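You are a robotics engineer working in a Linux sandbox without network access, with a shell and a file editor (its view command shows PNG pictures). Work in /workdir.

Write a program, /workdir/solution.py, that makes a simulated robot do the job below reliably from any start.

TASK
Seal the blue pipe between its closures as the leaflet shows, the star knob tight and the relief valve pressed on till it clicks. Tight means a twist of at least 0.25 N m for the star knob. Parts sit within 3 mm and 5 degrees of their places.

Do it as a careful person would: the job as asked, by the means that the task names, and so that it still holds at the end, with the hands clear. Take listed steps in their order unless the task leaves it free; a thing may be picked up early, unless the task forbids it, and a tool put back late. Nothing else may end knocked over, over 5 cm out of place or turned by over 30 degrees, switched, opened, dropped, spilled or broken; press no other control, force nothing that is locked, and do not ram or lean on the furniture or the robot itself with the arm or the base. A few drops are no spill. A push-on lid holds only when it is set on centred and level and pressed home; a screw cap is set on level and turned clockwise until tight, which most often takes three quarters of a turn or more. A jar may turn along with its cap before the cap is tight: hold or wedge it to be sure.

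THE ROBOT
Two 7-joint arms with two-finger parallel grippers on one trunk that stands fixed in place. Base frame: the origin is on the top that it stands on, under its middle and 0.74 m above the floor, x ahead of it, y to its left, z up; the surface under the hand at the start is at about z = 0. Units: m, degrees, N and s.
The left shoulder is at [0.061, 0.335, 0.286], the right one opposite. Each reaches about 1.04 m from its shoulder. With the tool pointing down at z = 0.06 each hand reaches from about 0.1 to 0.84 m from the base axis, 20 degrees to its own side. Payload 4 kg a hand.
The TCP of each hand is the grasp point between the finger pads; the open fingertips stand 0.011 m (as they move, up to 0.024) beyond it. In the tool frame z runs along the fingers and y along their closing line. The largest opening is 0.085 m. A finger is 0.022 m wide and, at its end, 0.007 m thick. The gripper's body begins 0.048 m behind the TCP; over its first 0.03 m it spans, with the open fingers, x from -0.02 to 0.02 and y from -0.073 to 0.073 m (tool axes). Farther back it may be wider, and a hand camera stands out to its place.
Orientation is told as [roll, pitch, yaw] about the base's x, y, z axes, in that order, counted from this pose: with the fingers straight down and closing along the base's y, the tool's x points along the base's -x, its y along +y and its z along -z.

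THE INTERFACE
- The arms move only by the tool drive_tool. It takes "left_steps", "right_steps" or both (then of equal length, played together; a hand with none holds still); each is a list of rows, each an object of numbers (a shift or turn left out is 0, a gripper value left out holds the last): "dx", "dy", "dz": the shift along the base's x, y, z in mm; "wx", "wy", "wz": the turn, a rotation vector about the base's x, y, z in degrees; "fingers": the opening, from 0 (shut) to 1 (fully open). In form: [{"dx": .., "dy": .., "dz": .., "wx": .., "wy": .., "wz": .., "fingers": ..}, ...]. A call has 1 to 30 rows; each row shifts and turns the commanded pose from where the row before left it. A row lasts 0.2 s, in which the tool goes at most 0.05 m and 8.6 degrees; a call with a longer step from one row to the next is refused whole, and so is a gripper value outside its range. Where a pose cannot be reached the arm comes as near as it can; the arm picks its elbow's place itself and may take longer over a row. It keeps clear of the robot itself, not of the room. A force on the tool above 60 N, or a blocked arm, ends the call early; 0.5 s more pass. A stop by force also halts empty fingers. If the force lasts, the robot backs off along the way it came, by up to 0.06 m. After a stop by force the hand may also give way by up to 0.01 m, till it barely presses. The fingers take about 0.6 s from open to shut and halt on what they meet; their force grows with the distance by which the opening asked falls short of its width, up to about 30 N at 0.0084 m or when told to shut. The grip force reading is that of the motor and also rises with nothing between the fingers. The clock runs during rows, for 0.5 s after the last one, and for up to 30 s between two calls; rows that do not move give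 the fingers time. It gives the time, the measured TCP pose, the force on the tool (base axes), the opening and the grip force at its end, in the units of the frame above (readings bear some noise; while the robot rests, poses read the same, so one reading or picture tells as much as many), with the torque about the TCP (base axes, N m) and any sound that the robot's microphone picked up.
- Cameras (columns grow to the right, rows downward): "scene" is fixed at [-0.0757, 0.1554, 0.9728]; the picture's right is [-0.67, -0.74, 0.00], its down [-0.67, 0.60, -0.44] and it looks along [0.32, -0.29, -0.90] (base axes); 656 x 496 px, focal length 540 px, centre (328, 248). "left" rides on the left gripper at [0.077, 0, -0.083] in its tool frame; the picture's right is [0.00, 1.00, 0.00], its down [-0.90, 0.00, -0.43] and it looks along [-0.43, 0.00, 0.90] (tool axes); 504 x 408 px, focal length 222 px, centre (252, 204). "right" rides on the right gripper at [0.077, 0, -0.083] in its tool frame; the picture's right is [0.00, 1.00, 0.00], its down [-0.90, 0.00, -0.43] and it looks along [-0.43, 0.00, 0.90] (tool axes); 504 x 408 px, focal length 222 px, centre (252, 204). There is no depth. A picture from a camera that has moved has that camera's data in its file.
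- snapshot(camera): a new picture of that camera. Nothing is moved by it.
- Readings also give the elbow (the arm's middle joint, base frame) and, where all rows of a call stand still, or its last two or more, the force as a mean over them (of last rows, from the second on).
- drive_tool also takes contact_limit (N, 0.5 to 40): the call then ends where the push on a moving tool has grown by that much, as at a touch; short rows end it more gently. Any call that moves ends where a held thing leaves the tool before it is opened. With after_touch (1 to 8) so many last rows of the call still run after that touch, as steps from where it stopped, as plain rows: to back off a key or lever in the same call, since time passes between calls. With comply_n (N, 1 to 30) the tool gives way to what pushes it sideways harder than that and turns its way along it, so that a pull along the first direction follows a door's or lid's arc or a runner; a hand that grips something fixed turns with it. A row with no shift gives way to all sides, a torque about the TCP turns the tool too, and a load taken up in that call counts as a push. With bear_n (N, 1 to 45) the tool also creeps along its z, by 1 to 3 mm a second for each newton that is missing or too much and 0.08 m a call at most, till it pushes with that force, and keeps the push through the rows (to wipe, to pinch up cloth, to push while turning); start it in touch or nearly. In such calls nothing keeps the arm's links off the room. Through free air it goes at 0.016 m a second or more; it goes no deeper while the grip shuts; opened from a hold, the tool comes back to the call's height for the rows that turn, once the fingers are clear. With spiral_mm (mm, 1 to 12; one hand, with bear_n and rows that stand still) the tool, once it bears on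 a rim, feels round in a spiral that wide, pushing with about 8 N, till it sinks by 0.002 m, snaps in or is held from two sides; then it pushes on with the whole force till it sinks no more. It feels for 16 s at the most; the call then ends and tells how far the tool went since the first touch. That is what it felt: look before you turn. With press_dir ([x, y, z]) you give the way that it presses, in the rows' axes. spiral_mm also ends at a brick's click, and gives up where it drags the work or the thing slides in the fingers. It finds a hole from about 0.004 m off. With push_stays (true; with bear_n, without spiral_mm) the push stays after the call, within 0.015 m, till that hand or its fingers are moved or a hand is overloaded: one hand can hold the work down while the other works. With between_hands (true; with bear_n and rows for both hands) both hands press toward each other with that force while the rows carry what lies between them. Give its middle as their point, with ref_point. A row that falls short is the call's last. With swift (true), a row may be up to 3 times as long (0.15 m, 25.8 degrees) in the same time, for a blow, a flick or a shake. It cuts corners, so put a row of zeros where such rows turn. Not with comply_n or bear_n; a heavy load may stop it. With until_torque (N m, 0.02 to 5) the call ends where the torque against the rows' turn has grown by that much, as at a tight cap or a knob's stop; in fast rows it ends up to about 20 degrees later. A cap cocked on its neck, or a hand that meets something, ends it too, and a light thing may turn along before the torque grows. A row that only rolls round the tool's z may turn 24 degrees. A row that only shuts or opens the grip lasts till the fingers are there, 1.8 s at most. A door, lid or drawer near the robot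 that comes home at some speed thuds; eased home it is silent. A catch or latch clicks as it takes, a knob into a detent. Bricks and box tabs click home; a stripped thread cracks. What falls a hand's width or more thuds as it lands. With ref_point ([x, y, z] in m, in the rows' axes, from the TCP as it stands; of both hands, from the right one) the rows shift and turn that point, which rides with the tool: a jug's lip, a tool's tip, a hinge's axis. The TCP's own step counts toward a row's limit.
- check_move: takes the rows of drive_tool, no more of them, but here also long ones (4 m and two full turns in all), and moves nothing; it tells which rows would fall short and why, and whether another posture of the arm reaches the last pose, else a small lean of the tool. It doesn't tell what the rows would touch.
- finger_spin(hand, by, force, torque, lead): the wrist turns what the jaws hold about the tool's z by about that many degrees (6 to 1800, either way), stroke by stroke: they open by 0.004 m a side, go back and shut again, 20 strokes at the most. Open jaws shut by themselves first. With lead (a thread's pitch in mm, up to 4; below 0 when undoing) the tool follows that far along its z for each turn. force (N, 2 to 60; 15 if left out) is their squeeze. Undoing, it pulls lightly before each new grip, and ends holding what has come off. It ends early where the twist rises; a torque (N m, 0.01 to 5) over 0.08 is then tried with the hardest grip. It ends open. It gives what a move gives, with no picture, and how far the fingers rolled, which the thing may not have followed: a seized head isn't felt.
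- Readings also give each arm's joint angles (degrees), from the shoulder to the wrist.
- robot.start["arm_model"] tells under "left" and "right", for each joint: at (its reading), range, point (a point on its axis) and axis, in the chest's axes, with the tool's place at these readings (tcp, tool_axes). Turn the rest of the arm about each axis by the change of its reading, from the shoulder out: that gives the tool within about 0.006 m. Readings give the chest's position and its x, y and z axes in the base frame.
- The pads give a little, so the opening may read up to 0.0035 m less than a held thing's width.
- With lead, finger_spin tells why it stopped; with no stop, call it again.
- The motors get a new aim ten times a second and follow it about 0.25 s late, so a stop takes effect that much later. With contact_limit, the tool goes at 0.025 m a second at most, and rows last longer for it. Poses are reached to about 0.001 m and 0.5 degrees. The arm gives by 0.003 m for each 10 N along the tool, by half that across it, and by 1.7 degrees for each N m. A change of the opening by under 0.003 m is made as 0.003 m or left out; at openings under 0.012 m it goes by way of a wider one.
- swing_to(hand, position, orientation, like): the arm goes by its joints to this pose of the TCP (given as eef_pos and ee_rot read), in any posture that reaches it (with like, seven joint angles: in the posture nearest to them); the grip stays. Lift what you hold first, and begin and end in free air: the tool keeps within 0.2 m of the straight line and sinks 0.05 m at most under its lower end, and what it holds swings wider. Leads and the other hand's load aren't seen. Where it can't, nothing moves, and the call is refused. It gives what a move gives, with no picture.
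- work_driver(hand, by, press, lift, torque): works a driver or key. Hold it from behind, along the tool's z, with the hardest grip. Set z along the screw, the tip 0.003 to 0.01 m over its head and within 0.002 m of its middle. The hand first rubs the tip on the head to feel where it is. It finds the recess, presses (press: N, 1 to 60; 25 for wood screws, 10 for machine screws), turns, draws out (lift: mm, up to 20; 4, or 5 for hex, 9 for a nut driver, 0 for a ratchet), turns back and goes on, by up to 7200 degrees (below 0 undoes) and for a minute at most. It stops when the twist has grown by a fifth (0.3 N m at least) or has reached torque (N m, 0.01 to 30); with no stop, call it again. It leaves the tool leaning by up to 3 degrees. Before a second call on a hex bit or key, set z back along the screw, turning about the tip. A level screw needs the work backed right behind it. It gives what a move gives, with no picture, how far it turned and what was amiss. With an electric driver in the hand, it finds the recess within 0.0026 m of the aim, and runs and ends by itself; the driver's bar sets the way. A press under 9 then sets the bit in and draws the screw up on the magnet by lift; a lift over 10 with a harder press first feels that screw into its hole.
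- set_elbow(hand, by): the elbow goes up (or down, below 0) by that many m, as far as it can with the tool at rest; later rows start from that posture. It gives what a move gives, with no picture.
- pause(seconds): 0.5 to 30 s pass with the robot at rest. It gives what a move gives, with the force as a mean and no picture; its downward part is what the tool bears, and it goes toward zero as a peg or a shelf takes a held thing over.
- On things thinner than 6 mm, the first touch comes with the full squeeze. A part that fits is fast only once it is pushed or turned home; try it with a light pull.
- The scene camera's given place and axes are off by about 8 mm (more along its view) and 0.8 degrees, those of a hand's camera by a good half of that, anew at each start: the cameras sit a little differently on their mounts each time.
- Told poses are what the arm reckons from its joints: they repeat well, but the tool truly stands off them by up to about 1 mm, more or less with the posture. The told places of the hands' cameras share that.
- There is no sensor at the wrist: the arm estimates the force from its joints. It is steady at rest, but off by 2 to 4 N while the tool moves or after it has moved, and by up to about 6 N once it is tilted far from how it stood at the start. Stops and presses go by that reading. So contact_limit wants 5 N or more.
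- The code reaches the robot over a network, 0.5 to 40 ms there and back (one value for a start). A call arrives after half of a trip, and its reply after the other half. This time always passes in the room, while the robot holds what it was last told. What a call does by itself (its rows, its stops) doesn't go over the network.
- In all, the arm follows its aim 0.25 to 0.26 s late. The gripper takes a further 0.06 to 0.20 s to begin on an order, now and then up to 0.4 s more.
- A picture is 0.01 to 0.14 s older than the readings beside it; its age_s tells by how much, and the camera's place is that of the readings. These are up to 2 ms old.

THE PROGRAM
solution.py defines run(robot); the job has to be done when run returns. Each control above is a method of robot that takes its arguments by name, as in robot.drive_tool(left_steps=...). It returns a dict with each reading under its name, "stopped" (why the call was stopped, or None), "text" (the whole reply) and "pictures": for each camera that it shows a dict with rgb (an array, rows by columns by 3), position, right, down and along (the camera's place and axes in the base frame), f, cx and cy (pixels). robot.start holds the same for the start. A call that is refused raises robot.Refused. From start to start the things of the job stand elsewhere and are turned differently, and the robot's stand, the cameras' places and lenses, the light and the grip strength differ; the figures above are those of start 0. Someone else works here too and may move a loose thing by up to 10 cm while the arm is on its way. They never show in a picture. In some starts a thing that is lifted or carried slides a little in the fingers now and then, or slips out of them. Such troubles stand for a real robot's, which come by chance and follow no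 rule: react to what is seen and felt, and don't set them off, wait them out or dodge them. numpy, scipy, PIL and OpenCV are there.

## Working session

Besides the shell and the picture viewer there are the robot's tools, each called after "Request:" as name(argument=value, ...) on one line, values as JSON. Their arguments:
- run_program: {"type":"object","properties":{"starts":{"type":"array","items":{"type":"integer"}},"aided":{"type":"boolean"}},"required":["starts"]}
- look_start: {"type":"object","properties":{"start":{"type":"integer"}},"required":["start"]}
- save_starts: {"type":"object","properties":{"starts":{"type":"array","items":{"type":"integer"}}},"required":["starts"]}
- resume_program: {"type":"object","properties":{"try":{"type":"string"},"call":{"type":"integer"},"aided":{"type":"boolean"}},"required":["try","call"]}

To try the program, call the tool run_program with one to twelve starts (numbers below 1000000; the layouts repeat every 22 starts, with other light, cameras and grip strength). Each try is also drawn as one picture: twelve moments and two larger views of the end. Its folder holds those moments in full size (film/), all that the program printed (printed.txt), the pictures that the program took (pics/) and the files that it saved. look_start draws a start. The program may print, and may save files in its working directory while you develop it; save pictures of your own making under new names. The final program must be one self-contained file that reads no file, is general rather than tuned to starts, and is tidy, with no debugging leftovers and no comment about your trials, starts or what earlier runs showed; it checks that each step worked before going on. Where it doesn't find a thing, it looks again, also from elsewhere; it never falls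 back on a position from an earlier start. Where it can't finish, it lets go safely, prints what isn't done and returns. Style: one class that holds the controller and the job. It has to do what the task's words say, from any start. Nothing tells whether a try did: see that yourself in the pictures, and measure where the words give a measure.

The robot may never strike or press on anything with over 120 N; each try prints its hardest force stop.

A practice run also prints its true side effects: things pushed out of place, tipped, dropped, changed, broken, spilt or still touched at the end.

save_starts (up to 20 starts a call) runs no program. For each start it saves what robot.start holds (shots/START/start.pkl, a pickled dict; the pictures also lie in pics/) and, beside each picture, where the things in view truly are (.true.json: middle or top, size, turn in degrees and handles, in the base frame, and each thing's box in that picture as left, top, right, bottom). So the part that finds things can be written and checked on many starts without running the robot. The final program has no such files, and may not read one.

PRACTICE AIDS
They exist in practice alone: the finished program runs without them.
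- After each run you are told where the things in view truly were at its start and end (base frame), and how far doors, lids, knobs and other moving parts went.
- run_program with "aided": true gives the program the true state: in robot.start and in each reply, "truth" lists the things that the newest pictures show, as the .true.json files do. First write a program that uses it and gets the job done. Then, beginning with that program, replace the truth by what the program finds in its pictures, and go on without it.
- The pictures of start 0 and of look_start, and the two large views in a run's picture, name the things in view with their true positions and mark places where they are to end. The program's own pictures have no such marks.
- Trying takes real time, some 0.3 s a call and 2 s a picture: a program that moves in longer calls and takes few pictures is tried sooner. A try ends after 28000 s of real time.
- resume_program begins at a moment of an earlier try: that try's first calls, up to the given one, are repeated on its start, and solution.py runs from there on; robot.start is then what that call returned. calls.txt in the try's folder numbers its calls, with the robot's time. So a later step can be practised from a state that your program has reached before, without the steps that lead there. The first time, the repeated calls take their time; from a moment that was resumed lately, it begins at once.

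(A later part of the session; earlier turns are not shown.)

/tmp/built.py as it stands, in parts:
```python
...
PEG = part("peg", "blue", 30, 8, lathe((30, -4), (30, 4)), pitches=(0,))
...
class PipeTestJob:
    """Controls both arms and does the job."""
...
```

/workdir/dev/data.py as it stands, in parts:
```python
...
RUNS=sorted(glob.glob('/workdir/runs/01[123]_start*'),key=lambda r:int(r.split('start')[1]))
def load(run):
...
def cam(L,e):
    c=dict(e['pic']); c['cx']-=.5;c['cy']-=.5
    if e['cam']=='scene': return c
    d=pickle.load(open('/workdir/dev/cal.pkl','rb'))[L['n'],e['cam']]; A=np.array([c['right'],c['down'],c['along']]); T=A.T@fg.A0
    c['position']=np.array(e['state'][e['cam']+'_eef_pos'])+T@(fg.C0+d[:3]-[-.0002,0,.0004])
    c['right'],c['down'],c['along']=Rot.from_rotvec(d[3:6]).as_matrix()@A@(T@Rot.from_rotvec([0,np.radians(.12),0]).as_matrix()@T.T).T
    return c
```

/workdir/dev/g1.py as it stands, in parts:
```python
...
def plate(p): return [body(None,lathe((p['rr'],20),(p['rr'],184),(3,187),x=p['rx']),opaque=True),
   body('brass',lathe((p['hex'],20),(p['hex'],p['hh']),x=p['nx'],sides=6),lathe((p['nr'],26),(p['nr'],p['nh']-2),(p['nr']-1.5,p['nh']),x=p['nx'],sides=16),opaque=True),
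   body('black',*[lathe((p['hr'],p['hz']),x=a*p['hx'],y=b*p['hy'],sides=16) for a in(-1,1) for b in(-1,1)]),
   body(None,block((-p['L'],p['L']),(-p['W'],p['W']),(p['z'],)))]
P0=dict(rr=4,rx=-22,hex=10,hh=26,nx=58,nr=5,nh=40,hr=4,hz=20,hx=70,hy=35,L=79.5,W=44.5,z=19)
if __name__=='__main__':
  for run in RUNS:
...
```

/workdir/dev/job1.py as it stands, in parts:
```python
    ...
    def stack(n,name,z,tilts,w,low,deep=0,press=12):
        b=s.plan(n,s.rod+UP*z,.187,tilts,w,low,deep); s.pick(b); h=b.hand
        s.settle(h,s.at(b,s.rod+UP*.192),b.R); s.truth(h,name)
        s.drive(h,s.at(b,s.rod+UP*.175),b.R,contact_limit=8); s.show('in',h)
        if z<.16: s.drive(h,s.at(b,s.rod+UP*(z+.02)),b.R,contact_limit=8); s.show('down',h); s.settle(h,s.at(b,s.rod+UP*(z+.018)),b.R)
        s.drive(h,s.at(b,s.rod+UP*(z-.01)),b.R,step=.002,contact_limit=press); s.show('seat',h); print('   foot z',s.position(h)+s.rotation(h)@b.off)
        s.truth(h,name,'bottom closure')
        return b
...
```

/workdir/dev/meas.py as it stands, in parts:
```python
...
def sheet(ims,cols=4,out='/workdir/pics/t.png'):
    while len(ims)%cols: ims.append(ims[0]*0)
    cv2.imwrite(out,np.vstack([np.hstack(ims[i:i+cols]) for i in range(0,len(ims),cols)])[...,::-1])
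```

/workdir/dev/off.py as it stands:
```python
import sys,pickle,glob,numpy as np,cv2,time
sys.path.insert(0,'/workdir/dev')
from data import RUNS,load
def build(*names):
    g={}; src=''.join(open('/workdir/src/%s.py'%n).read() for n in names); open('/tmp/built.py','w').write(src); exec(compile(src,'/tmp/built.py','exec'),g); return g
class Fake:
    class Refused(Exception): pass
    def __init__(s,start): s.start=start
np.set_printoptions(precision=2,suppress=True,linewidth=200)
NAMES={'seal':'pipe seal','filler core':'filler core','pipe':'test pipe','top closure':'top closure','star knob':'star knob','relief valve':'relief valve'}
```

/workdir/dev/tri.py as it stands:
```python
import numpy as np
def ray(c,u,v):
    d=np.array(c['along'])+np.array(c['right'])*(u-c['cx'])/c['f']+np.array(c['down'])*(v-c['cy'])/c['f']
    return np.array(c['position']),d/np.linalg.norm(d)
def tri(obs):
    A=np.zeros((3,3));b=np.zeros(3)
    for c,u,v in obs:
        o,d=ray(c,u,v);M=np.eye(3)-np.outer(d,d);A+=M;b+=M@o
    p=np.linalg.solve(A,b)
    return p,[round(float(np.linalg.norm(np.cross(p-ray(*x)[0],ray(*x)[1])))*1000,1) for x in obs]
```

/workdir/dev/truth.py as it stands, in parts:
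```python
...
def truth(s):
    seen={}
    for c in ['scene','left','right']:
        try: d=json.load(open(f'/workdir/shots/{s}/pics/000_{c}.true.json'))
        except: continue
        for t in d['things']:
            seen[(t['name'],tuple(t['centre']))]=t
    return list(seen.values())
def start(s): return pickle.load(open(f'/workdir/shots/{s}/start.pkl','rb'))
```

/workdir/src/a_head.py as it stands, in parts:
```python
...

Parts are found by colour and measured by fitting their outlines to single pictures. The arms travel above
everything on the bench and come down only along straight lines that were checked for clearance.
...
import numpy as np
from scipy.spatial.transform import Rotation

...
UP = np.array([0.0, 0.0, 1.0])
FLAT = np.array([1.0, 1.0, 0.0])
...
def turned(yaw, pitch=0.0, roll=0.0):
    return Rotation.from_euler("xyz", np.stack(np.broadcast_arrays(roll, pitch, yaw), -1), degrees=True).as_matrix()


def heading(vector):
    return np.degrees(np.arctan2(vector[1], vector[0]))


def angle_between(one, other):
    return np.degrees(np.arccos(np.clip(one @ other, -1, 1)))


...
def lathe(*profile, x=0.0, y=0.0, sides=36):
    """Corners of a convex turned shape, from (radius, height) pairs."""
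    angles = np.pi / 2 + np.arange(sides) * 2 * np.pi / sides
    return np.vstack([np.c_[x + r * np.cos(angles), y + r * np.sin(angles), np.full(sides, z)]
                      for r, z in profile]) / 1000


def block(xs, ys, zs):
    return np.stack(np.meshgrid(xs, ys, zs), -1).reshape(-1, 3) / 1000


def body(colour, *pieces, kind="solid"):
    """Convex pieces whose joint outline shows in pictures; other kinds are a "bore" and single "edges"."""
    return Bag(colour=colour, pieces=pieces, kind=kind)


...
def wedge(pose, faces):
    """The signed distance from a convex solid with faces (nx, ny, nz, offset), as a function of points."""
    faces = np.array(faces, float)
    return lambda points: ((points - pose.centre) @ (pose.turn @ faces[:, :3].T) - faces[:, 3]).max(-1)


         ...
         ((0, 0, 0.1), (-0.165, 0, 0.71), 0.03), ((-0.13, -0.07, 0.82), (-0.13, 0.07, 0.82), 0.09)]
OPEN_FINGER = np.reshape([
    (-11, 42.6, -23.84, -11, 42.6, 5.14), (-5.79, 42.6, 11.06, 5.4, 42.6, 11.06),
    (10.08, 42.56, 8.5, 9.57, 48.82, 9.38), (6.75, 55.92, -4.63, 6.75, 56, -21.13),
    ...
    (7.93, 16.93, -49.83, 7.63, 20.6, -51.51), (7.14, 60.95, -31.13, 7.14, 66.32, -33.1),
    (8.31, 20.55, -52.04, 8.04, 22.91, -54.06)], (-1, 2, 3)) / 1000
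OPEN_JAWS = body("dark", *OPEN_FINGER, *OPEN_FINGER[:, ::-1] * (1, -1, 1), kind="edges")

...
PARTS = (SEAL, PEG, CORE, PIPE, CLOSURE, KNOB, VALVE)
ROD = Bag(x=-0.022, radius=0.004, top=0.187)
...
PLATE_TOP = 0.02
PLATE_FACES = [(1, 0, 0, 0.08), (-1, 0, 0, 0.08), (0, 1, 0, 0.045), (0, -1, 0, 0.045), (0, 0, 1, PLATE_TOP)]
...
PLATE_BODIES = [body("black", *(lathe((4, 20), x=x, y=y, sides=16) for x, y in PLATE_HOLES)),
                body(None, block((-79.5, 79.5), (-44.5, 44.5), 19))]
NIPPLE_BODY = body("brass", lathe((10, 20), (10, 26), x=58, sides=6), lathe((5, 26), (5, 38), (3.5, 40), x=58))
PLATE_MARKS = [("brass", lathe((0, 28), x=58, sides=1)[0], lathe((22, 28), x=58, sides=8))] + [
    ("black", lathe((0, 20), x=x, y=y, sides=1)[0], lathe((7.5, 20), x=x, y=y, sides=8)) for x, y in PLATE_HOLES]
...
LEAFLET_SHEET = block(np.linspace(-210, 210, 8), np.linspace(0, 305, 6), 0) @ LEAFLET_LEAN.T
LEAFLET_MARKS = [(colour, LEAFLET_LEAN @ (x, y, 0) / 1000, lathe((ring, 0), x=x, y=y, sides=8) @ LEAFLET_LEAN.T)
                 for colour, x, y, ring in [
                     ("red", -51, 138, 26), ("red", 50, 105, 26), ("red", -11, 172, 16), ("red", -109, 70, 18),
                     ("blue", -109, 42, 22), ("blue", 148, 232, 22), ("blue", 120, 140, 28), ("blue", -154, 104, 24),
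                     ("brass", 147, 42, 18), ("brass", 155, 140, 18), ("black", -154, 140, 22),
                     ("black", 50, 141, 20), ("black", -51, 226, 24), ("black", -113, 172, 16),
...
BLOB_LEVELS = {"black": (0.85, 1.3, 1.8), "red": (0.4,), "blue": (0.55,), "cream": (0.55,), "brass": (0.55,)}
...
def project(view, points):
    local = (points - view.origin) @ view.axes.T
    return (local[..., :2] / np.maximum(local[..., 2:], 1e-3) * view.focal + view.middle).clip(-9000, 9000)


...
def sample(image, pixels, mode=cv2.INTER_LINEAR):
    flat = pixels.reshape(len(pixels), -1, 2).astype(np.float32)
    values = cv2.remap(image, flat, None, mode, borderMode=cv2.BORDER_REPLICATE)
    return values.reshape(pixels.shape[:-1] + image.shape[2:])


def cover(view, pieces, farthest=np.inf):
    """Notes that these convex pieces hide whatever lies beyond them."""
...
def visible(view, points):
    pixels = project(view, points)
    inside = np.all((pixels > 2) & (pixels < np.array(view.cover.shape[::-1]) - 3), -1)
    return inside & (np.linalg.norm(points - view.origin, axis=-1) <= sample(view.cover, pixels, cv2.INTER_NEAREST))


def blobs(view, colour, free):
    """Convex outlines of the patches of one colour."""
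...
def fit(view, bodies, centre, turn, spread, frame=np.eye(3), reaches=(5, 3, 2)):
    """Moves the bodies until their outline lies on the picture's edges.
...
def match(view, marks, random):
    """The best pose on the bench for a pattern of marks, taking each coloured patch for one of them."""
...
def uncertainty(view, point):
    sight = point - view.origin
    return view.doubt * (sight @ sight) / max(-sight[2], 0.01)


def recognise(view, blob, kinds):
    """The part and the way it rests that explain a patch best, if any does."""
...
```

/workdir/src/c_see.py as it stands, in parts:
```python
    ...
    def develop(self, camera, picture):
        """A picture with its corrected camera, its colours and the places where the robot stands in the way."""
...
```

```bash
cd /workdir/dev; python3 - <<'E'
from off import *
import re
g=build('a_head'); S=g['OPEN_FINGER']; C=np.array([.0769,0,-.0828])
R=g['Rotation'].from_rotvec([0,np.radians(-.12),0]).as_matrix()
S2=((S-C-[-.00015,0,.00033])@R+C).reshape(-1,6)*1000
items=['('+', '.join('%g'%round(x,2) for x in r)+')' for r in S2]
txt='OPEN_FINGER = np.reshape([\n'+',\n'.join('    '+', '.join(items[i:i+2]) for i in range(0,11,2))+'], (-1, 2, 3)) / 1000\n'
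s=open('../src/a_head.py').read(); a=s.index('OPEN_FINGER = '); b=s.index('OPEN_JAWS = ')
open('../src/a_head.py','w').write(s[:a]+txt+s[b:]); print(txt)
E
python3 o1.py > /tmp/o1.txt; python3 g6.py | sed -n '1p;3p;5p'
cd ../src; cat >> c_see.py <<'E'

    def look(self, camera, picture=None):
        """Takes a picture and brings what is known of the bench up to date."""
        view = self.develop(camera, picture or self.robot.snapshot(camera=camera)["pictures"][camera])
        self.notice_leaflet(view)
        if self.leaflet:
            cover(view, [self.leaflet.centre + LEAFLET_SHEET @ self.leaflet.turn.T])
            self.notice_wall(view)
        free = ~np.isfinite(view.cover)
        if self.held and self.held.hand == camera:
            self.notice_held(view)
        self.notice_plate(view)
        self.notice_parts(view, free)
        return view

    def notice_leaflet(self, view):
        if self.leaflet and self.leaflet.error < 0.006:
            return
        found = match(view, LEAFLET_MARKS, self.random)
        if found.score > 4:
            found.error = uncertainty(view, found.centre) + 0.03 / found.score
            if not self.leaflet or found.error < self.leaflet.error:
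                self.leaflet = found

    def notice_wall(self, view):
        """Looks behind the leaflet for the line where the bench top meets the dark rail of the wall."""
        if self.wall and self.wall.settled:
            return
        yaws, depths = (x.ravel() for x in np.meshgrid(np.arange(-30, 30.1, 1), np.arange(0.17, 0.45, 0.006)))
        turns = self.leaflet.turn @ turned(yaws)
        feet = self.leaflet.centre + depths[:, None] * turns[:, :, 1]
        line = feet[:, None] + np.linspace(-0.9, 0.9, 61)[:, None] * turns[:, None, :, 0]
        bench, rail = line - 0.012 * turns[:, None, :, 1], line + 0.02 * UP
        contrast = sample(view.like["black"], project(view, rail)) - sample(view.like["black"], project(view, bench))
        scores = ((contrast.clip(0, 1) - 0.2) * visible(view, bench) * visible(view, rail)).sum(1)
        top = scores > 0.9 * scores.max()
        if scores.max() > max(5, self.wall.score if self.wall else 0):
            turn = self.leaflet.turn @ turned(yaws[top].mean())
            self.wall = Bag(centre=feet[top].mean(0), turn=turn, score=scores.max(), settled=False)

    def rig_pieces(self):
        """Convex pieces of the rod and of the parts that are already in their places."""
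        pieces = [self.plate.centre + lathe((5, 20), (5, 187), x=1000 * ROD.x, sides=8) @ self.plate.turn.T]
        for step in self.seated:
            place = self.place(step)
            pieces.append(place.centre + 1.04 * step.kind.corners @ place.turn.T)
        return pieces

    def notice_plate(self, view):
        stacked = max([PLATE_TOP] + [step.foot + step.kind.length for step in self.seated if step.post is ROD])
        rod = body(None, lathe((4, min(1000 * stacked + 6, 183)), (4, 184), (3, 187), x=1000 * ROD.x))
        bodies, guesses = PLATE_BODIES + [NIPPLE_BODY, rod], []
        if self.plate:
            cover(view, self.rig_pieces())
            guesses.append(fit(view, bodies, self.plate.centre, self.plate.turn, [0.005, 0.005, 0, 0, 0, 0.05]))
        if not guesses or guesses[0].quality < 0.45:
            marked = match(view, PLATE_MARKS, self.random)
            if marked.score > 1.4:
                guesses.append(fit(view, bodies, marked.centre, marked.turn, [0.01, 0.01, 0, 0, 0, 0.1]))
        view.plate = max(guesses, key=lambda guess: guess.quality * (guess.shown > 0.3), default=None)
        view.guesses = guesses
        if view.plate and view.plate.quality > 0.35 and view.plate.shown > 0.3:
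            view.plate.error = uncertainty(view, view.plate.centre) / view.plate.shown
            if self.supersedes(view.plate, self.plate):
                self.plate = view.plate
        else:
            view.plate = None

    @staticmethod
    def supersedes(new, old):
        """Whether a new sighting is about as exact as the old one, or shows that the thing was moved."""
        return not old or new.error < 1.3 * old.error or np.linalg.norm(new.centre - old.centre) > 2 * new.error

    def on_bench(self, point):
        """Whether a loose part can stand there."""
        if min(np.linalg.norm((point - arm.shoulder) * FLAT) for arm in self.arms.values()) > 0.85:
            return False
        if self.wall and not -0.95 < (point - self.wall.centre) @ self.wall.turn[:, 1] < -0.02:
            return False
        return not self.plate or wedge(self.plate, PLATE_FACES[:4])(point) > 0

    def notice_parts(self, view, free):
        wanted = {kind.name: kind.count - sum(step.kind is kind for step in self.seated)
                  - bool(self.held and self.held.kind is kind) for kind in PARTS}
        found = []
        for colour in BLOB_LEVELS:
            kinds = [kind for kind in PARTS if kind.colour == colour and wanted[kind.name] > 0]
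            for blob in blobs(view, colour, free) if kinds else ():
                if not any(cv2.pointPolygonTest(blob, project(view, thing.centre).tolist(), False) > 0
                           for thing in found if thing.kind.colour == colour and thing.quality > 0.6):
                    thing = recognise(view, blob, kinds)
                    if thing and thing.quality > 0.3 and thing.shown > 0.5 and self.on_bench(thing.centre):
                        found.append(thing)
        view.found = found
E
cat > ../dev/o4.py <<'E'
from off import *
import json,os
globals().update(build('a_head','b_robot','c_see'))
def truth(n):
    T={}
    for f in glob.glob('/workdir/shots/%d/pics/*.true.json'%n):
        d=json.load(open(f)); d=d['things'] if isinstance(d,dict) and 'things' in d else d
        for t in d: T[t['name'],tuple(t['centre'])]=t
    return list(T.values())
if __name__=='__main__':
  for n in sorted(int(x) for x in os.listdir('/workdir/shots')):
    st=pickle.load(open('/workdir/shots/%d/start.pkl'%n,'rb')); job=PipeTestJob(Fake(st)); T=truth(n); lt=[t for t in T if t['name']=='leaflet']; out=[]; t0=time.time()
    for cam in('scene','left','right'):
        v=job.develop(cam,st['pictures'][cam]); m=match(v,LEAFLET_MARKS,job.random)
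        s='%s %.1f'%(cam[0],m.score)
        if m.score>2 and lt:
            R=turned(lt[0]['yaw']); s+=' %s %.0f'%((((m.centre-lt[0]['centre'])@R)[:2]*1000+[0,96.5]).round(),heading((R.T@m.turn)[:,0]))
        out.append(s); job.look(cam,st['pictures'][cam])
    w=job.wall
    print(n,' | '.join(out),'WALL',w and (round(w.score),round(heading(w.turn[:,1]),1),round(w.centre@w.turn[:,1],3),'rel',round(heading((job.leaflet.turn.T@w.turn)[:,0])),round((w.centre-job.leaflet.centre)@w.turn[:,1],2)).__repr__().replace('np.float64',''),'%.1fs'%(time.time()-t0))
E
cd ../dev; head -c 600 ../shots/1/pics/000_scene.true.json; python3 o4.py
```

```text
OPEN_FINGER = np.reshape([
    (-10.73, 42.6, -23.99, -10.67, 42.6, 4.99), (-5.44, 42.6, 10.9, 5.75, 42.6, 10.88),
    (10.42, 42.56, 8.31, 9.91, 48.82, 9.19), (7.06, 55.92, -4.81, 7.03, 56, -21.31),
    (10.72, 25.1, -53.58, 10.35, 33.68, -43.54), (10.38, 8.45, -48.41, 10.27, 14.87, -48.35),
    (10.39, 1.34, -50.16, 10.37, 6.84, -48.67), (10.56, 15.25, -49.05, 10.47, 15.28, -50.49),
    (8.15, 16.93, -50.02, 7.84, 20.6, -51.7), (7.4, 60.95, -31.31, 7.39, 66.32, -33.28),
    (8.52, 20.55, -52.23, 8.25, 22.91, -54.25)], (-1, 2, 3)) / 1000

0 1e-06 1e-06 global mm [-0.1  -0.   -0.01] deg [ 0.01  0.   -0.05] f -0.0 sd [0.13 0.14 0.11 0.36 0.39 0.28] rms near [0.29 0.26] far [0.57 0.4 ] world [0. 0. 0. 0. 0. 0.]
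0 0.001 1e-06 global mm [ 0.06 -0.02  0.04] deg [-0.   -0.02 -0.02] f -0.0 sd [0.15 0.15 0.2  0.39 0.44 0.32] rms near [0.21 0.17] far [0.43 0.28] world [0.46 0.41 0.35 0.   0.   0.  ]
1 0.001 0.002 global mm [ 0.12  0.   -0.09] deg [ 0.01 -0.02 -0.01] f -0.0 sd [0.18 0.17 0.22 0.61 0.67 0.58] rms near [0.18 0.13] far [0.22 0.23] world [0.4  0.37 0.24 0.41 0.78 0.79]
{"time_s": 0.0, "things": [{"name": "bottom closure", "centre": [0.179, 0.08, 0.094], "size": [0.16, 0.09, 0.187], "yaw": 104.0, "tilt": 0, "foot_top_z": [0.0, 0.187], "box": [272, 216, 381, 344]}, {"name": "pipe seal", "centre": [0.166, 0.234, 0.008], "size": [0.04, 0.04, 0.016], "yaw": -52.0, "tilt": 0, "foot_top_z": [0.0, 0.016], "box": [263, 240, 286, 259]}, {"name": "filler core", "centre": [0.267, 0.328, 0.065], "size": [0.021, 0.021, 0.114], "yaw": -75.0, "tilt": 0, "foot_top_z": [0.008, 0.122], "box": [292, 152, 304, 208]}, {"name": "test pipe", "centre": [0.185, 0.314, 0.06], "size": 0 s 14.4 | l 9.8 | r 14.6 WALL (11, (0.2), (0.674), 'rel', 5, (0.23)) 2.1s
1 s 14.2 [-36.  18.] -1 | l 9.9 [5. 4.] 0 | r 10.9 [-6.  3.] -0 WALL (13, (-3.7), (0.659), 'rel', 5, (0.25)) 2.3s
2 s 15.7 [ -0. -10.] 0 | l 6.6 [4. 0.] 0 | r 9.8 [-7. -0.] -1 WALL (22, (-0.2), (0.62), 'rel', 7, (0.3)) 2.1s
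3 s 16.5 [-24.  -9.] -1 | l 1.5 | r 2.6 [ 437. -413.] -165 WALL (20, (44.9), (0.474), 'rel', -9, (0.35)) 2.8s
4 s 12.3 [-4. -1.] 0 | l 12.5 [2. 5.] 1 | r 2.5 [252. 118.] -151 WALL (14, (1.0), (0.663), 'rel', -13, (0.27)) 2.2s
5 s 16.1 [  4. -19.] -0 | l 16.2 [0. 1.] 0 | r 4.2 [-7.  6.] -2 WALL (14, (2.3), (0.618), 'rel', 14, (0.27)) 2.0s
6 s 15.3 [-14.   4.] -1 | l 12.8 [1. 2.] -0 | r 8.1 [-3.  3.] 0 WALL (11, (0.7), (0.679), 'rel', 0, (0.3)) 2.1s
7 s 16.1 [3. 5.] -0 | l 10.7 [4. 1.] 0 | r 7.1 [-8.  1.] -1 WALL (13, (1.8), (0.629), 'rel', 14, (0.27)) 2.1s
8 s 11.9 [ 30. -20.] -1 | l 15.2 [1. 2.] -0 | r 1.4 WALL (16, (1.2), (0.639), 'rel', -2, (0.25)) 2.5s
9 s 15.0 [-3. -2.] 1 | l 16.2 [3. 6.] 0 | r 7.1 [-8.  2.] -1 WALL (16, (3.4), (0.653), 'rel', 9, (0.25)) 2.5s
10 s 14.8 [ -1. -10.] -1 | l 11.3 [3. 2.] -0 | r 2.5 [ 1. 19.] -2 WALL (14, (52.5), (0.449), 'rel', 2, (0.32)) 3.3s
11 s 16.0 [13. 22.] -0 | l 15.1 [3. 3.] -0 | r 7.0 [-5.  0.] 1 WALL (10, (-1.1), (0.612), 'rel', 4, (0.3)) 3.0s
12 s 14.6 [  8. -15.] 1 | l 15.9 [4. 2.] -0 | r 10.7 [-4.  1.] 1 WALL (12, (1.3), (0.598), 'rel', -10, (0.26)) 2.3s
13 s 14.4 [-2. -4.] -2 | l 16.0 [3. 2.] -0 | r 6.1 [-9. 20.] -5 WALL (9, (6.0), (0.666), 'rel', -12, (0.24)) 2.2s
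14 s 15.7 | l 15.5 | r 6.1 WALL (16, (2.6), (0.609), 'rel', -1, (0.27)) 1.9s
15 s 16.2 | l 5.6 | r 9.4 WALL (15, (-0.5), (0.661), 'rel', -2, (0.25)) 2.1s
16 s 13.0 | l 2.8 | r 1.5 WALL (6, (179.7), (0.32), 'rel', 6, (0.22)) 4.3s
17 s 14.8 [-17.   1.] 0 | l 5.7 [13. 18.] 7 | r 15.5 [-2.  3.] 1 WALL (15, (-0.4), (0.615), 'rel', 8, (0.25)) 2.4s
18 s 4.6 [ 8. 27.] -1 | l 13.9 [1. 2.] -0 | r 4.1 [-0. 15.] -1 WALL (7, (59.8), (0.433), 'rel', 1, (0.33)) 2.4s
19 s 7.5 | l 10.0 | r 3.4 WALL (11, (1.5), (0.692), 'rel', -3, (0.23)) 2.1s
20 s 5.8 [ 19. -32.] -1 | l 15.4 [ 0. -0.] -0 | r 0.9 WALL (25, (0.7), (0.567), 'rel', 9, (0.21)) 2.9s
21 s 14.7 | l 15.9 | r 6.0 WALL (15, (-1.4), (0.626), 'rel', -1, (0.35)) 2.2s
22 s 14.6 | l 11.9 | r 7.7 WALL (14, (-0.6), (0.667), 'rel', 4, (0.22)) 2.6s
23 s 15.2 [-27.  28.] -1 | l 9.8 [4. 5.] 0 | r 11.8 [-5.  3.] -0 WALL (16, (0.2), (0.674), 'rel', 9, (0.25)) 2.3s
24 s 15.6 [-4.  4.] -0 | l 9.8 [4. 2.] 0 | r 11.2 [-4.  1.] -1 WALL (23, (1.0), (0.626), 'rel', 8, (0.31)) 2.3s
25 s 16.0 [ 7. -5.] -3 | l 0.0 | r 2.0 WALL (18, (44.8), (0.474), 'rel', -7, (0.34)) 2.8s
26 s 9.4 [  7. -15.] 0 | l 15.6 [-2.  3.] 1 | r 1.0 WALL (15, (0.7), (0.669), 'rel', -14, (0.28)) 2.1s
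27 s 14.9 [-9.  2.] 0 | l 16.3 [2. 3.] 0 | r 0.0 WALL (19, (0.3), (0.617), 'rel', 12, (0.28)) 2.0s
28 s 14.6 [ 3. -7.] 0 | l 12.8 [3. 3.] -1 | r 16.4 [-4.  5.] -0 WALL (12, (-0.1), (0.672), 'rel', -1, (0.29)) 2.6s
29 s 16.2 [11.  5.] 1 | l 6.4 [7. 7.] 4 | r 15.0 [-4.  3.] 0 WALL (14, (0.0), (0.621), 'rel', 12, (0.25)) 2.3s
30 s 15.9 [-12.   5.] -0 | l 16.0 [ 1. -1.] -0 | r 2.4 [ 681. -217.] 25 WALL (14, (1.6), (0.684), 'rel', -1, (0.3)) 2.2s
31 s 13.8 [-5. 14.] -1 | l 16.2 [-0.  0.] 0 | r 7.1 [-7.  5.] -2 WALL (15, (4.6), (0.642), 'rel', 10, (0.24)) 1.8s
32 s 13.3 [-7. 47.] -0 | l 12.9 [4. 0.] -0 | r 4.4 [-2. 10.] -1 WALL (19, (44.6), (0.475), 'rel', -6, (0.27)) 2.4s
33 s 13.7 [-3.  0.] 1 | l 11.9 [1. 3.] 0 | r 1.6 WALL (13, (2.2), (0.61), 'rel', 7, (0.31)) 2.1s
34 s 16.3 [ 5. 21.] 1 | l 11.5 [7. 0.] 1 | r 12.7 [-4.  3.] 0 WALL (17, (-0.0), (0.609), 'rel', -12, (0.27)) 1.4s
35 s 14.3 [  0. -17.] -1 | l 15.3 [1. 2.] -0 | r 7.0 [-9.  7.] -2 WALL (13, (7.1), (0.664), 'rel', -11, (0.24)) 2.0s
36 s 12.9 | l 14.2 | r 7.0 WALL (16, (2.2), (0.612), 'rel', -1, (0.27)) 1.8s
37 s 16.2 | l 5.5 | r 13.7 WALL (15, (-1.9), (0.639), 'rel', -3, (0.23)) 2.0s
38 s 14.3 | l 1.8 | r 1.7 WALL (6, (179.9), (0.309), 'rel', 8, (0.23)) 2.5s
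41 s 15.4 | l 8.8 | r 4.2 WALL (13, (-0.3), (0.654), 'rel', -6, (0.2)) 1.9s
```

```bash
cd /workdir/src; python3 - <<'E'
s=open('c_see.py').read()
a=s.index('    def notice_wall('); b=s.index('    def rig_pieces(')
s=s[:a]+'''    def notice_wall(self, view):
        """Gathers evidence for the line behind the leaflet where the bench top meets the wall's dark rail."""
        if not self.wall:
            yaws, depths = (x.ravel() for x in np.meshgrid(np.arange(-25, 25.1, 1), np.arange(0.18, 0.42, 0.006)))
            turns = self.leaflet.turn @ turned(yaws)
            self.wall = Bag(turns=turns, feet=self.leaflet.centre + depths[:, None] * turns[:, :, 1], views=0,
                            scores=1 - 5 * depths - np.abs(yaws) / 25)
        wall = self.wall
        if wall.views < 10:
            line = wall.feet[:, None] + np.linspace(-0.9, 0.9, 91)[:, None] * wall.turns[:, None, :, 0]
            bench, rail = line - 0.008 * wall.turns[:, None, :, 1], line + 0.015 * UP
            darks = [sample(view.like["black"], project(view, points)) for points in (bench, rail)]
            evidence = np.where(darks[0] < 0.8, darks[1] - darks[0], 0).clip(0, 1) - 0.2
            wall.scores += (evidence * visible(view, bench) * visible(view, rail)).sum(1)
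            wall.centre, wall.turn = wall.feet[wall.scores.argmax()], wall.turns[wall.scores.argmax()]
            wall.views += 1

'''+s[b:]
open('c_see.py','w').write(s)
E
cd ../dev; sed -i 's/round(w.score)/round(w.scores.max())/' o4.py; python3 o4.py | sed 's/s [0-9].*WALL//' | paste - - 
cat > o5.py <<'E'
from off import *
import meas
globals().update(build('a_head','b_robot','c_see'))
rows=[]; prow=[]
for run in RUNS:
    L=load(run); job=PipeTestJob(Fake(L['start'])); T=L['truth']; t0=time.time()
    if not T: continue
    for e in L['log']:
        job.state=e['state']; v=job.look(e['cam'],e['pic']); used=set()
        for t in T:
            if t['name']=='bottom closure':
                c=np.array(t['centre'])*FLAT; P=c+block((-80,80),(-45,45),20)@turned(t['yaw']).T
                prow.append(dict(n=L['n'],f=e['file'],cam=e['cam'],d=np.linalg.norm(c-v.origin),vis=visible(v,P).mean(),g=[(g.quality,g.shown,np.linalg.norm(g.centre-c)) for g in v.guesses]))
            kind=[k for k in PARTS if NAMES.get(k.name)==t['name']]
            if not kind: continue
            kind=kind[0]; c=np.array(t['centre']); R=turned(t['yaw'],t['tilt']); vis=visible(v,c+kind.corners@R.T).mean(); u=uncertainty(v,c)
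            m=[f for f in v.found if f.kind.colour==kind.colour and f.kind is not PEG and np.linalg.norm(f.centre-c)<.02+2*u]
            f=max(m,key=lambda f:f.quality,default=None); used|={id(x) for x in m}
            rows.append(dict(n=L['n'],f=e['file'],cam=e['cam'],name=kind.name,tilt=t['tilt'],vis=vis,u=u,d=np.linalg.norm(c-v.origin),px=project(v,c),q=f.quality if f else 0,err=np.linalg.norm(f.centre-c) if f else 0,
                ok=bool(f and f.kind is kind and (abs(f.turn[:,2]@R[:,2]) if kind.alike else f.turn[:,2]@R[:,2])>.95),got=f and (f.kind.name,round(angle_between(f.turn[:,2],R[:,2])))))
        for f in v.found:
            if id(f) not in used and not(f.kind is PEG and any(t['name']=='filler core' and np.linalg.norm((f.centre-t['centre'])[:2])<.04 for t in T)):
                rows.append(dict(n=L['n'],f=e['file'],cam=e['cam'],name='false',got=f.kind.name,q=f.quality,px=project(v,f.centre),c=f.centre,d=np.linalg.norm(f.centre-v.origin)))
    w=job.wall; print(L['n'],'%.1f s/pic'%((time.time()-t0)/len(L['log'])),round(heading(w.turn[:,1]),1),round(w.centre@w.turn[:,1],3),flush=True)
pickle.dump((rows,prow),open('det.pkl','wb'))
E
cat > o6.py <<'E'
import pickle,numpy as np,collections
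rows,prow=pickle.load(open('det.pkl','rb'))
for name in sorted({r['name'] for r in rows}-{'false'}):
    for tag,sel in(('scene',lambda r:r['cam']=='scene'),('far',lambda r:r['cam']!='scene' and r['d']>.45),('mid',lambda r:r['cam']!='scene' and .3<r['d']<=.45),('near',lambda r:r['cam']!='scene' and r['d']<=.3)):
        R=[r for r in rows if r['name']==name and r['vis']>.95 and sel(r)]; F=[r for r in R if r['q']]; G=[r for r in F if r['ok']]
        if G: print('%-13s %-5s vis %3d found %3d right %3d  q %s  err/u %s wrong %s'%(name,tag,len(R),len(F),len(G),np.percentile([r['q'] for r in G],[0,10,50]).round(2),np.percentile([r['err']/r['u'] for r in G],[50,90,100]).round(1),dict(collections.Counter(r['got'] for r in F if not r['ok']))))
F=[r for r in rows if r['name']=='false']; print(len(F),'false')
for r in sorted(F,key=lambda r:-r['q'])[:25]: print(r['f'][14:],r['got'],round(r['q'],2),r['px'].round(),r['c'].round(2),round(r['d'],2))
for tag,sel in(('scene',lambda r:r['cam']=='scene'),('far',lambda r:r['cam']!='scene' and r['d']>.45),('near',lambda r:r['cam']!='scene' and r['d']<=.45)):
    R=[r for r in prow if r['vis']>.7 and sel(r)]; q=[max([g[0] for g in r['g'] if g[2]<(.04 if tag=='scene' else .005)],default=0) for r in R]
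    print('plate',tag,len(R),np.percentile(q,[5,10,25,50,75]).round(2))
print('false plate',sorted([(round(g[0],2),round(g[1],2),round(g[2],3),r['f'][18:]) for r in prow for g in r['g'] if g[2]>(.04 if r['cam']=='scene' else .006) and g[1]>.3],reverse=True)[:8])
E
python3 o5.py; python3 o6.py | sed 's/np.float64//g'
```

```text
0  (6, (1.2), (0.671), 'rel', 6, (0.23)) 1.8s	1  (19, (-7.8), (0.595), 'rel', 1, (0.2)) 1.8s
2  (33, (-7.9), (0.548), 'rel', 0, (0.22)) 1.6s	3  (29, (44.4), (0.475), 'rel', -10, (0.35)) 2.2s
4  (-2, (39.3), (0.715), 'rel', 25, (0.41)) 1.7s	5  (0, (-4.2), (0.607), 'rel', 8, (0.29)) 1.4s
6  (12, (-2.7), (0.635), 'rel', -3, (0.26)) 1.5s	7  (18, (1.0), (0.627), 'rel', 13, (0.26)) 1.5s
8  (5, (3.0), (0.666), 'rel', 0, (0.28)) 1.8s	9  (10, (1.7), (0.677), 'rel', 7, (0.28)) 1.8s
10  (16, (53.4), (0.443), 'rel', 3, (0.32)) 2.5s	11  (9, (4.0), (0.646), 'rel', 9, (0.35)) 2.3s
12  (3, (-2.4), (0.592), 'rel', -14, (0.26)) 1.7s	13  (10, (2.5), (0.708), 'rel', -15, (0.3)) 1.6s
14  (2, (-5.2), (0.693), 'rel', -8, (0.36)) 1.5s	15  (7, (-1.2), (0.648), 'rel', -3, (0.24)) 1.7s
16  (8, (-179.8), (0.319), 'rel', 6, (0.22)) 3.4s	17  (13, (0.1), (0.615), 'rel', 9, (0.24)) 1.8s
18  (7, (56.9), (0.441), 'rel', -2, (0.31)) 1.9s	19  (2, (0.5), (0.648), 'rel', -4, (0.19)) 1.6s
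20  (25, (3.5), (0.591), 'rel', 12, (0.23)) 2.2s	21  (17, (-6.4), (0.603), 'rel', -6, (0.34)) 1.7s
22  (10, (-1.7), (0.649), 'rel', 2, (0.2)) 1.8s	23  (10, (-1.7), (0.653), 'rel', 7, (0.24)) 1.7s
24  (16, (-8.1), (0.561), 'rel', -1, (0.24)) 1.6s	25  (31, (45.3), (0.466), 'rel', -7, (0.34)) 2.0s
26  (0, (-0.4), (0.664), 'rel', -15, (0.28)) 1.5s	27  (13, (0.1), (0.616), 'rel', 12, (0.28)) 1.4s
28  (5, (-2.8), (0.631), 'rel', -3, (0.26)) 1.8s	29  (6, (2.0), (0.621), 'rel', 14, (0.26)) 1.8s
30  (19, (2.8), (0.672), 'rel', 0, (0.29)) 1.9s	31  (0, (-10.9), (0.626), 'rel', -5, (0.25)) 1.7s
32  (9, (51.9), (0.37), 'rel', 1, (0.24)) 2.3s	33  (5, (-3.6), (0.597), 'rel', 1, (0.28)) 2.0s
34  (15, (-0.9), (0.605), 'rel', -12, (0.27)) 1.4s	35  (1, (2.9), (0.704), 'rel', -15, (0.3)) 1.9s
36  (2, (-2.1), (0.665), 'rel', -5, (0.33)) 1.8s	37  (7, (-2.4), (0.63), 'rel', -3, (0.23)) 2.0s
38  (5, (173.9), (0.286), 'rel', 2, (0.2)) 2.6s	41  (7, (-1.0), (0.651), 'rel', -7, (0.2)) 1.9s
1 0.3 s/pic -8.2 0.594
2 0.4 s/pic -8.0 0.548
3 0.4 s/pic 45.4 0.464
4 0.3 s/pic 39.3 0.715
5 0.3 s/pic -9.0 0.557
7 0.3 s/pic 1.9 0.618
8 0.3 s/pic 3.1 0.666
9 0.3 s/pic -2.4 0.733
10 0.4 s/pic 49.0 0.45
11 0.4 s/pic 3.7 0.642
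12 0.3 s/pic 0.7 0.597
13 0.4 s/pic -1.7 0.634
16 0.5 s/pic 178.8 0.313
17 0.3 s/pic 0.2 0.616
18 0.4 s/pic 57.0 0.44
20 0.6 s/pic 3.5 0.591
28 0.3 s/pic -1.7 0.73
filler core   scene vis  24 found  22 right  22  q [0.55 0.62 0.79]  err/u [0.4 1.3 1.4] wrong {}
filler core   far   vis  26 found  24 right  24  q [0.42 0.53 0.74]  err/u [3.1 4.1 4.7] wrong {}
filler core   mid   vis  17 found  12 right  12  q [0.56 0.66 0.75]  err/u [1.2 7.4 8.1] wrong {}
filler core   near  vis  24 found  24 right  24  q [0.67 0.74 0.82]  err/u [ 0.7  9.8 12.2] wrong {}
pipe          scene vis  16 found  10 right  10  q [0.59 0.64 0.72]  err/u [0.8 1.2 1.2] wrong {}
pipe          far   vis  27 found  23 right  23  q [0.53 0.66 0.85]  err/u [0.6 0.8 1.2] wrong {}
pipe          mid   vis   2 found   2 right   2  q [0.7  0.7  0.74]  err/u [0.6 1.  1.1] wrong {}
pipe          near  vis  24 found  19 right  19  q [0.53 0.61 0.82]  err/u [0.6 0.8 2.2] wrong {}
relief valve  scene vis  22 found  20 right  19  q [0.65 0.75 0.83]  err/u [0.4 0.7 0.8] wrong {('relief valve', 90): 1}
relief valve  far   vis  40 found  39 right  37  q [0.71 0.76 0.83]  err/u [0.3 0.7 1. ] wrong {('relief valve', 180): 2}
relief valve  mid   vis  34 found  34 right  33  q [0.7  0.75 0.82]  err/u [0.5 0.9 2.1] wrong {('relief valve', 90): 1}
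relief valve  near  vis  37 found  37 right  36  q [0.58 0.7  0.78]  err/u [0.6 1.  1.5] wrong {('relief valve', 180): 1}
seal          scene vis  51 found  51 right  49  q [0.81 0.82 0.91]  err/u [0.5 0.9 1.2] wrong {('seal', 180): 2}
seal          far   vis  80 found  78 right  74  q [0.76 0.84 0.89]  err/u [0.3 0.8 5.6] wrong {('seal', 180): 4}
seal          mid   vis  65 found  64 right  63  q [0.79 0.83 0.9 ]  err/u [0.4 0.7 1.3] wrong {('seal', 180): 1}
seal          near  vis  66 found  66 right  65  q [0.76 0.83 0.9 ]  err/u [0.5 0.9 1.9] wrong {('seal', 180): 1}
star knob     scene vis  21 found  21 right  12  q [0.69 0.72 0.87]  err/u [0.5 0.7 0.7] wrong {('star knob', 180): 5, ('seal', 180): 4}
star knob     far   vis  49 found  49 right  29  q [0.73 0.85 0.9 ]  err/u [0.6 0.9 1.5] wrong {('star knob', 180): 20}
star knob     mid   vis  34 found  34 right  30  q [0.82 0.89 0.91]  err/u [0.8 1.3 1.5] wrong {('star knob', 180): 3, ('star knob', 90): 1}
star knob     near  vis  42 found  42 right  42  q [0.8  0.84 0.9 ]  err/u [1.  1.7 2.4] wrong {}
top closure   scene vis  18 found  18 right  18  q [0.7  0.72 0.91]  err/u [0.6 0.9 1. ] wrong {}
top closure   far   vis  39 found  39 right  39  q [0.81 0.89 0.91]  err/u [0.3 0.7 0.8] wrong {}
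top closure   mid   vis  19 found  19 right  19  q [0.74 0.81 0.88]  err/u [0.6 0.8 0.9] wrong {}
top closure   near  vis  31 found  31 right  31  q [0.63 0.7  0.83]  err/u [0.5 1.  1.4] wrong {}
303 false
011_start1/pics/018_left.png filler core 0.91 [185. 360.] [0.28 0.38 0.01] 0.75
011_start16/pics/006_left.png filler core 0.86 [480. 156.] [-0.03 -0.24  0.01] 0.67
013_start28/pics/000_scene.png seal 0.85 [225. 174.] [0.25 0.44 0.02] 1.1
013_start13/pics/009_right.png pipe 0.85 [ 14. 243.] [0.03 0.57 0.02] 0.81
013_start18/pics/013_right.png filler core 0.83 [ 20. 109.] [ 0.21 -0.29  0.01] 0.63
013_start18/pics/021_left.png seal 0.81 [294. 226.] [ 0.1  -0.09  0.02] 0.54
013_start20/pics/007_right.png seal 0.79 [291. 230.] [0.11 0.21 0.02] 0.54
012_start7/pics/014_right.png pipe 0.76 [182. 262.] [ 0.14 -0.02  0.02] 0.62
011_start1/pics/019_scene.png peg 0.74 [298. 206.] [0.28 0.37 0.  ] 1.16
011_start1/pics/000_scene.png peg 0.74 [298. 206.] [0.28 0.37 0.  ] 1.16
012_start11/pics/011_left.png seal 0.73 [187. 329.] [-0.1   0.22  0.02] 0.69
011_start3/pics/020_right.png seal 0.72 [133. 248.] [ 0.19 -0.12  0.01] 0.45
011_start1/pics/021_left.png filler core 0.72 [293. 351.] [0.29 0.38 0.01] 0.55
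013_start28/pics/030_right.png peg 0.72 [214. 119.] [0.22 0.42 0.  ] 0.3
013_start12/pics/012_left.png filler core 0.71 [260. 338.] [0.25 0.34 0.01] 0.52
013_start18/pics/022_scene.png seal 0.7 [181. 120.] [ 0.17 -0.02  0.02] 1.14
012_start10/pics/014_right.png seal 0.7 [68. 55.] [ 0.07 -0.23  0.02] 0.55
011_start16/pics/009_left.png star knob 0.7 [222.   2.] [ 0.28 -0.82  0.01] 0.8
013_start17/pics/005_right.png seal 0.69 [297. 123.] [0.11 0.49 0.02] 0.61
012_start8/pics/016_left.png filler core 0.69 [281. 350.] [0.11 0.14 0.01] 0.54
013_start18/pics/013_right.png seal 0.69 [353.   8.] [-0.24  0.13  0.02] 0.49
012_start2/pics/000_scene.png star knob 0.67 [231. 308.] [0.18 0.22 0.01] 1.02
013_start18/pics/013_right.png seal 0.67 [ 90. 155.] [ 0.22 -0.15  0.02] 0.56
012_start2/pics/015_scene.png star knob 0.67 [231. 308.] [0.18 0.22 0.01] 1.02
012_start4/pics/000_scene.png star knob 0.67 [237. 137.] [0.17 0.23 0.01] 1.2
plate scene 22 [0.   0.   0.48 0.68 0.69]
plate far 49 [0.   0.6  0.68 0.78 0.84]
plate near 70 [0.61 0.67 0.71 0.77 0.82]
false plate [((0.89), 0.38, (0.046), 'start20/pics/007_right.png'), ((0.87), 0.65, (0.046), 'start20/pics/010_right.png'), ((0.68), 0.91, (0.043), 'start8/pics/013_scene.png'), ((0.67), 0.98, (0.043), 'start8/pics/000_scene.png'), ((0.5), 0.62, (0.009), 'start11/pics/000_left.png'), ((0.45), 0.46, (0.422), 'start7/pics/042_left.png'), ((0.43), 0.45, (0.592), 'start16/pics/000_right.png'), ((0.39), 0.81, (0.019), 'start18/pics/000_left.png')]
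```

```bash
cd /workdir/dev; cat > o7.py <<'E'
import pickle,numpy as np,cv2,meas,sys
rows,prow=pickle.load(open('det.pkl','rb'))
def tile(r,txt):
    im=cv2.imread(r['f'])[...,::-1]; u=r['px']; k=3.0; M=np.array([[k,0,110-k*u[0]],[0,k,110-k*u[1]]])
    o=cv2.warpAffine((255*(im/255.)**.7).astype(np.uint8),M,(220,220),flags=cv2.INTER_CUBIC); cv2.drawMarker(o,(110,110),(0,255,0),0,8)
    cv2.putText(o,txt,(2,12),0,.42,(255,0,0)); cv2.putText(o,r['f'].split('start')[1].replace('/pics','')[:-4],(2,214),0,.42,(255,0,0)); return o
F=sorted([r for r in rows if r['name']=='false'],key=lambda r:-r['q'])
ims=[tile(r,'%s %.2f'%(r['got'],r['q'])) for r in F[:24]]
M=[r for r in rows if r['name']!='false' and r['vis']>.95 and r['cam']!='scene' and (not r['q'] or r['err']>3*r['u'] or (not r['ok'] and r['d']<.45))]; print(len(F),len(M))
ims+=[tile(r,'MISS %s %s %.0f'%(r['name'][-5:],r['got'] and r['got'][1],r['err']*1e3)) for r in sorted(M,key=lambda r:r['d'])[:24]]
meas.sheet(ims,8)
E
python3 o7.py
cat > o8.py <<'E'
from off import *
import meas
globals().update(build('a_head','b_robot','c_see'))
ims=[]
for n,cam in((1,'scene'),(1,'left'),(1,'right'),(4,'scene'),(4,'left'),(4,'right'),(2,'scene'),(2,'left'),(2,'right')):
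    st=pickle.load(open('/workdir/shots/%d/start.pkl'%n,'rb')); job=PipeTestJob(Fake(st)); v=job.develop(cam,st['pictures'][cam])
    y,x=np.meshgrid(np.linspace(.6,-.6,600),np.linspace(.8,.3,250)); P=np.stack([x,y,0*x],-1)
    im=(sample(v.rgb,project(v,P))*170).clip(0,255).astype(np.uint8); im[~visible(v,P)]//=2
    for xx in(.5,.6,.7): im[int((.8-xx)*500),::6]=(255,0,0)
    ims.append(im)
meas.sheet(ims,3,'/workdir/pics/a.png')
E
python3 o8.py
```

```text
303 55
```

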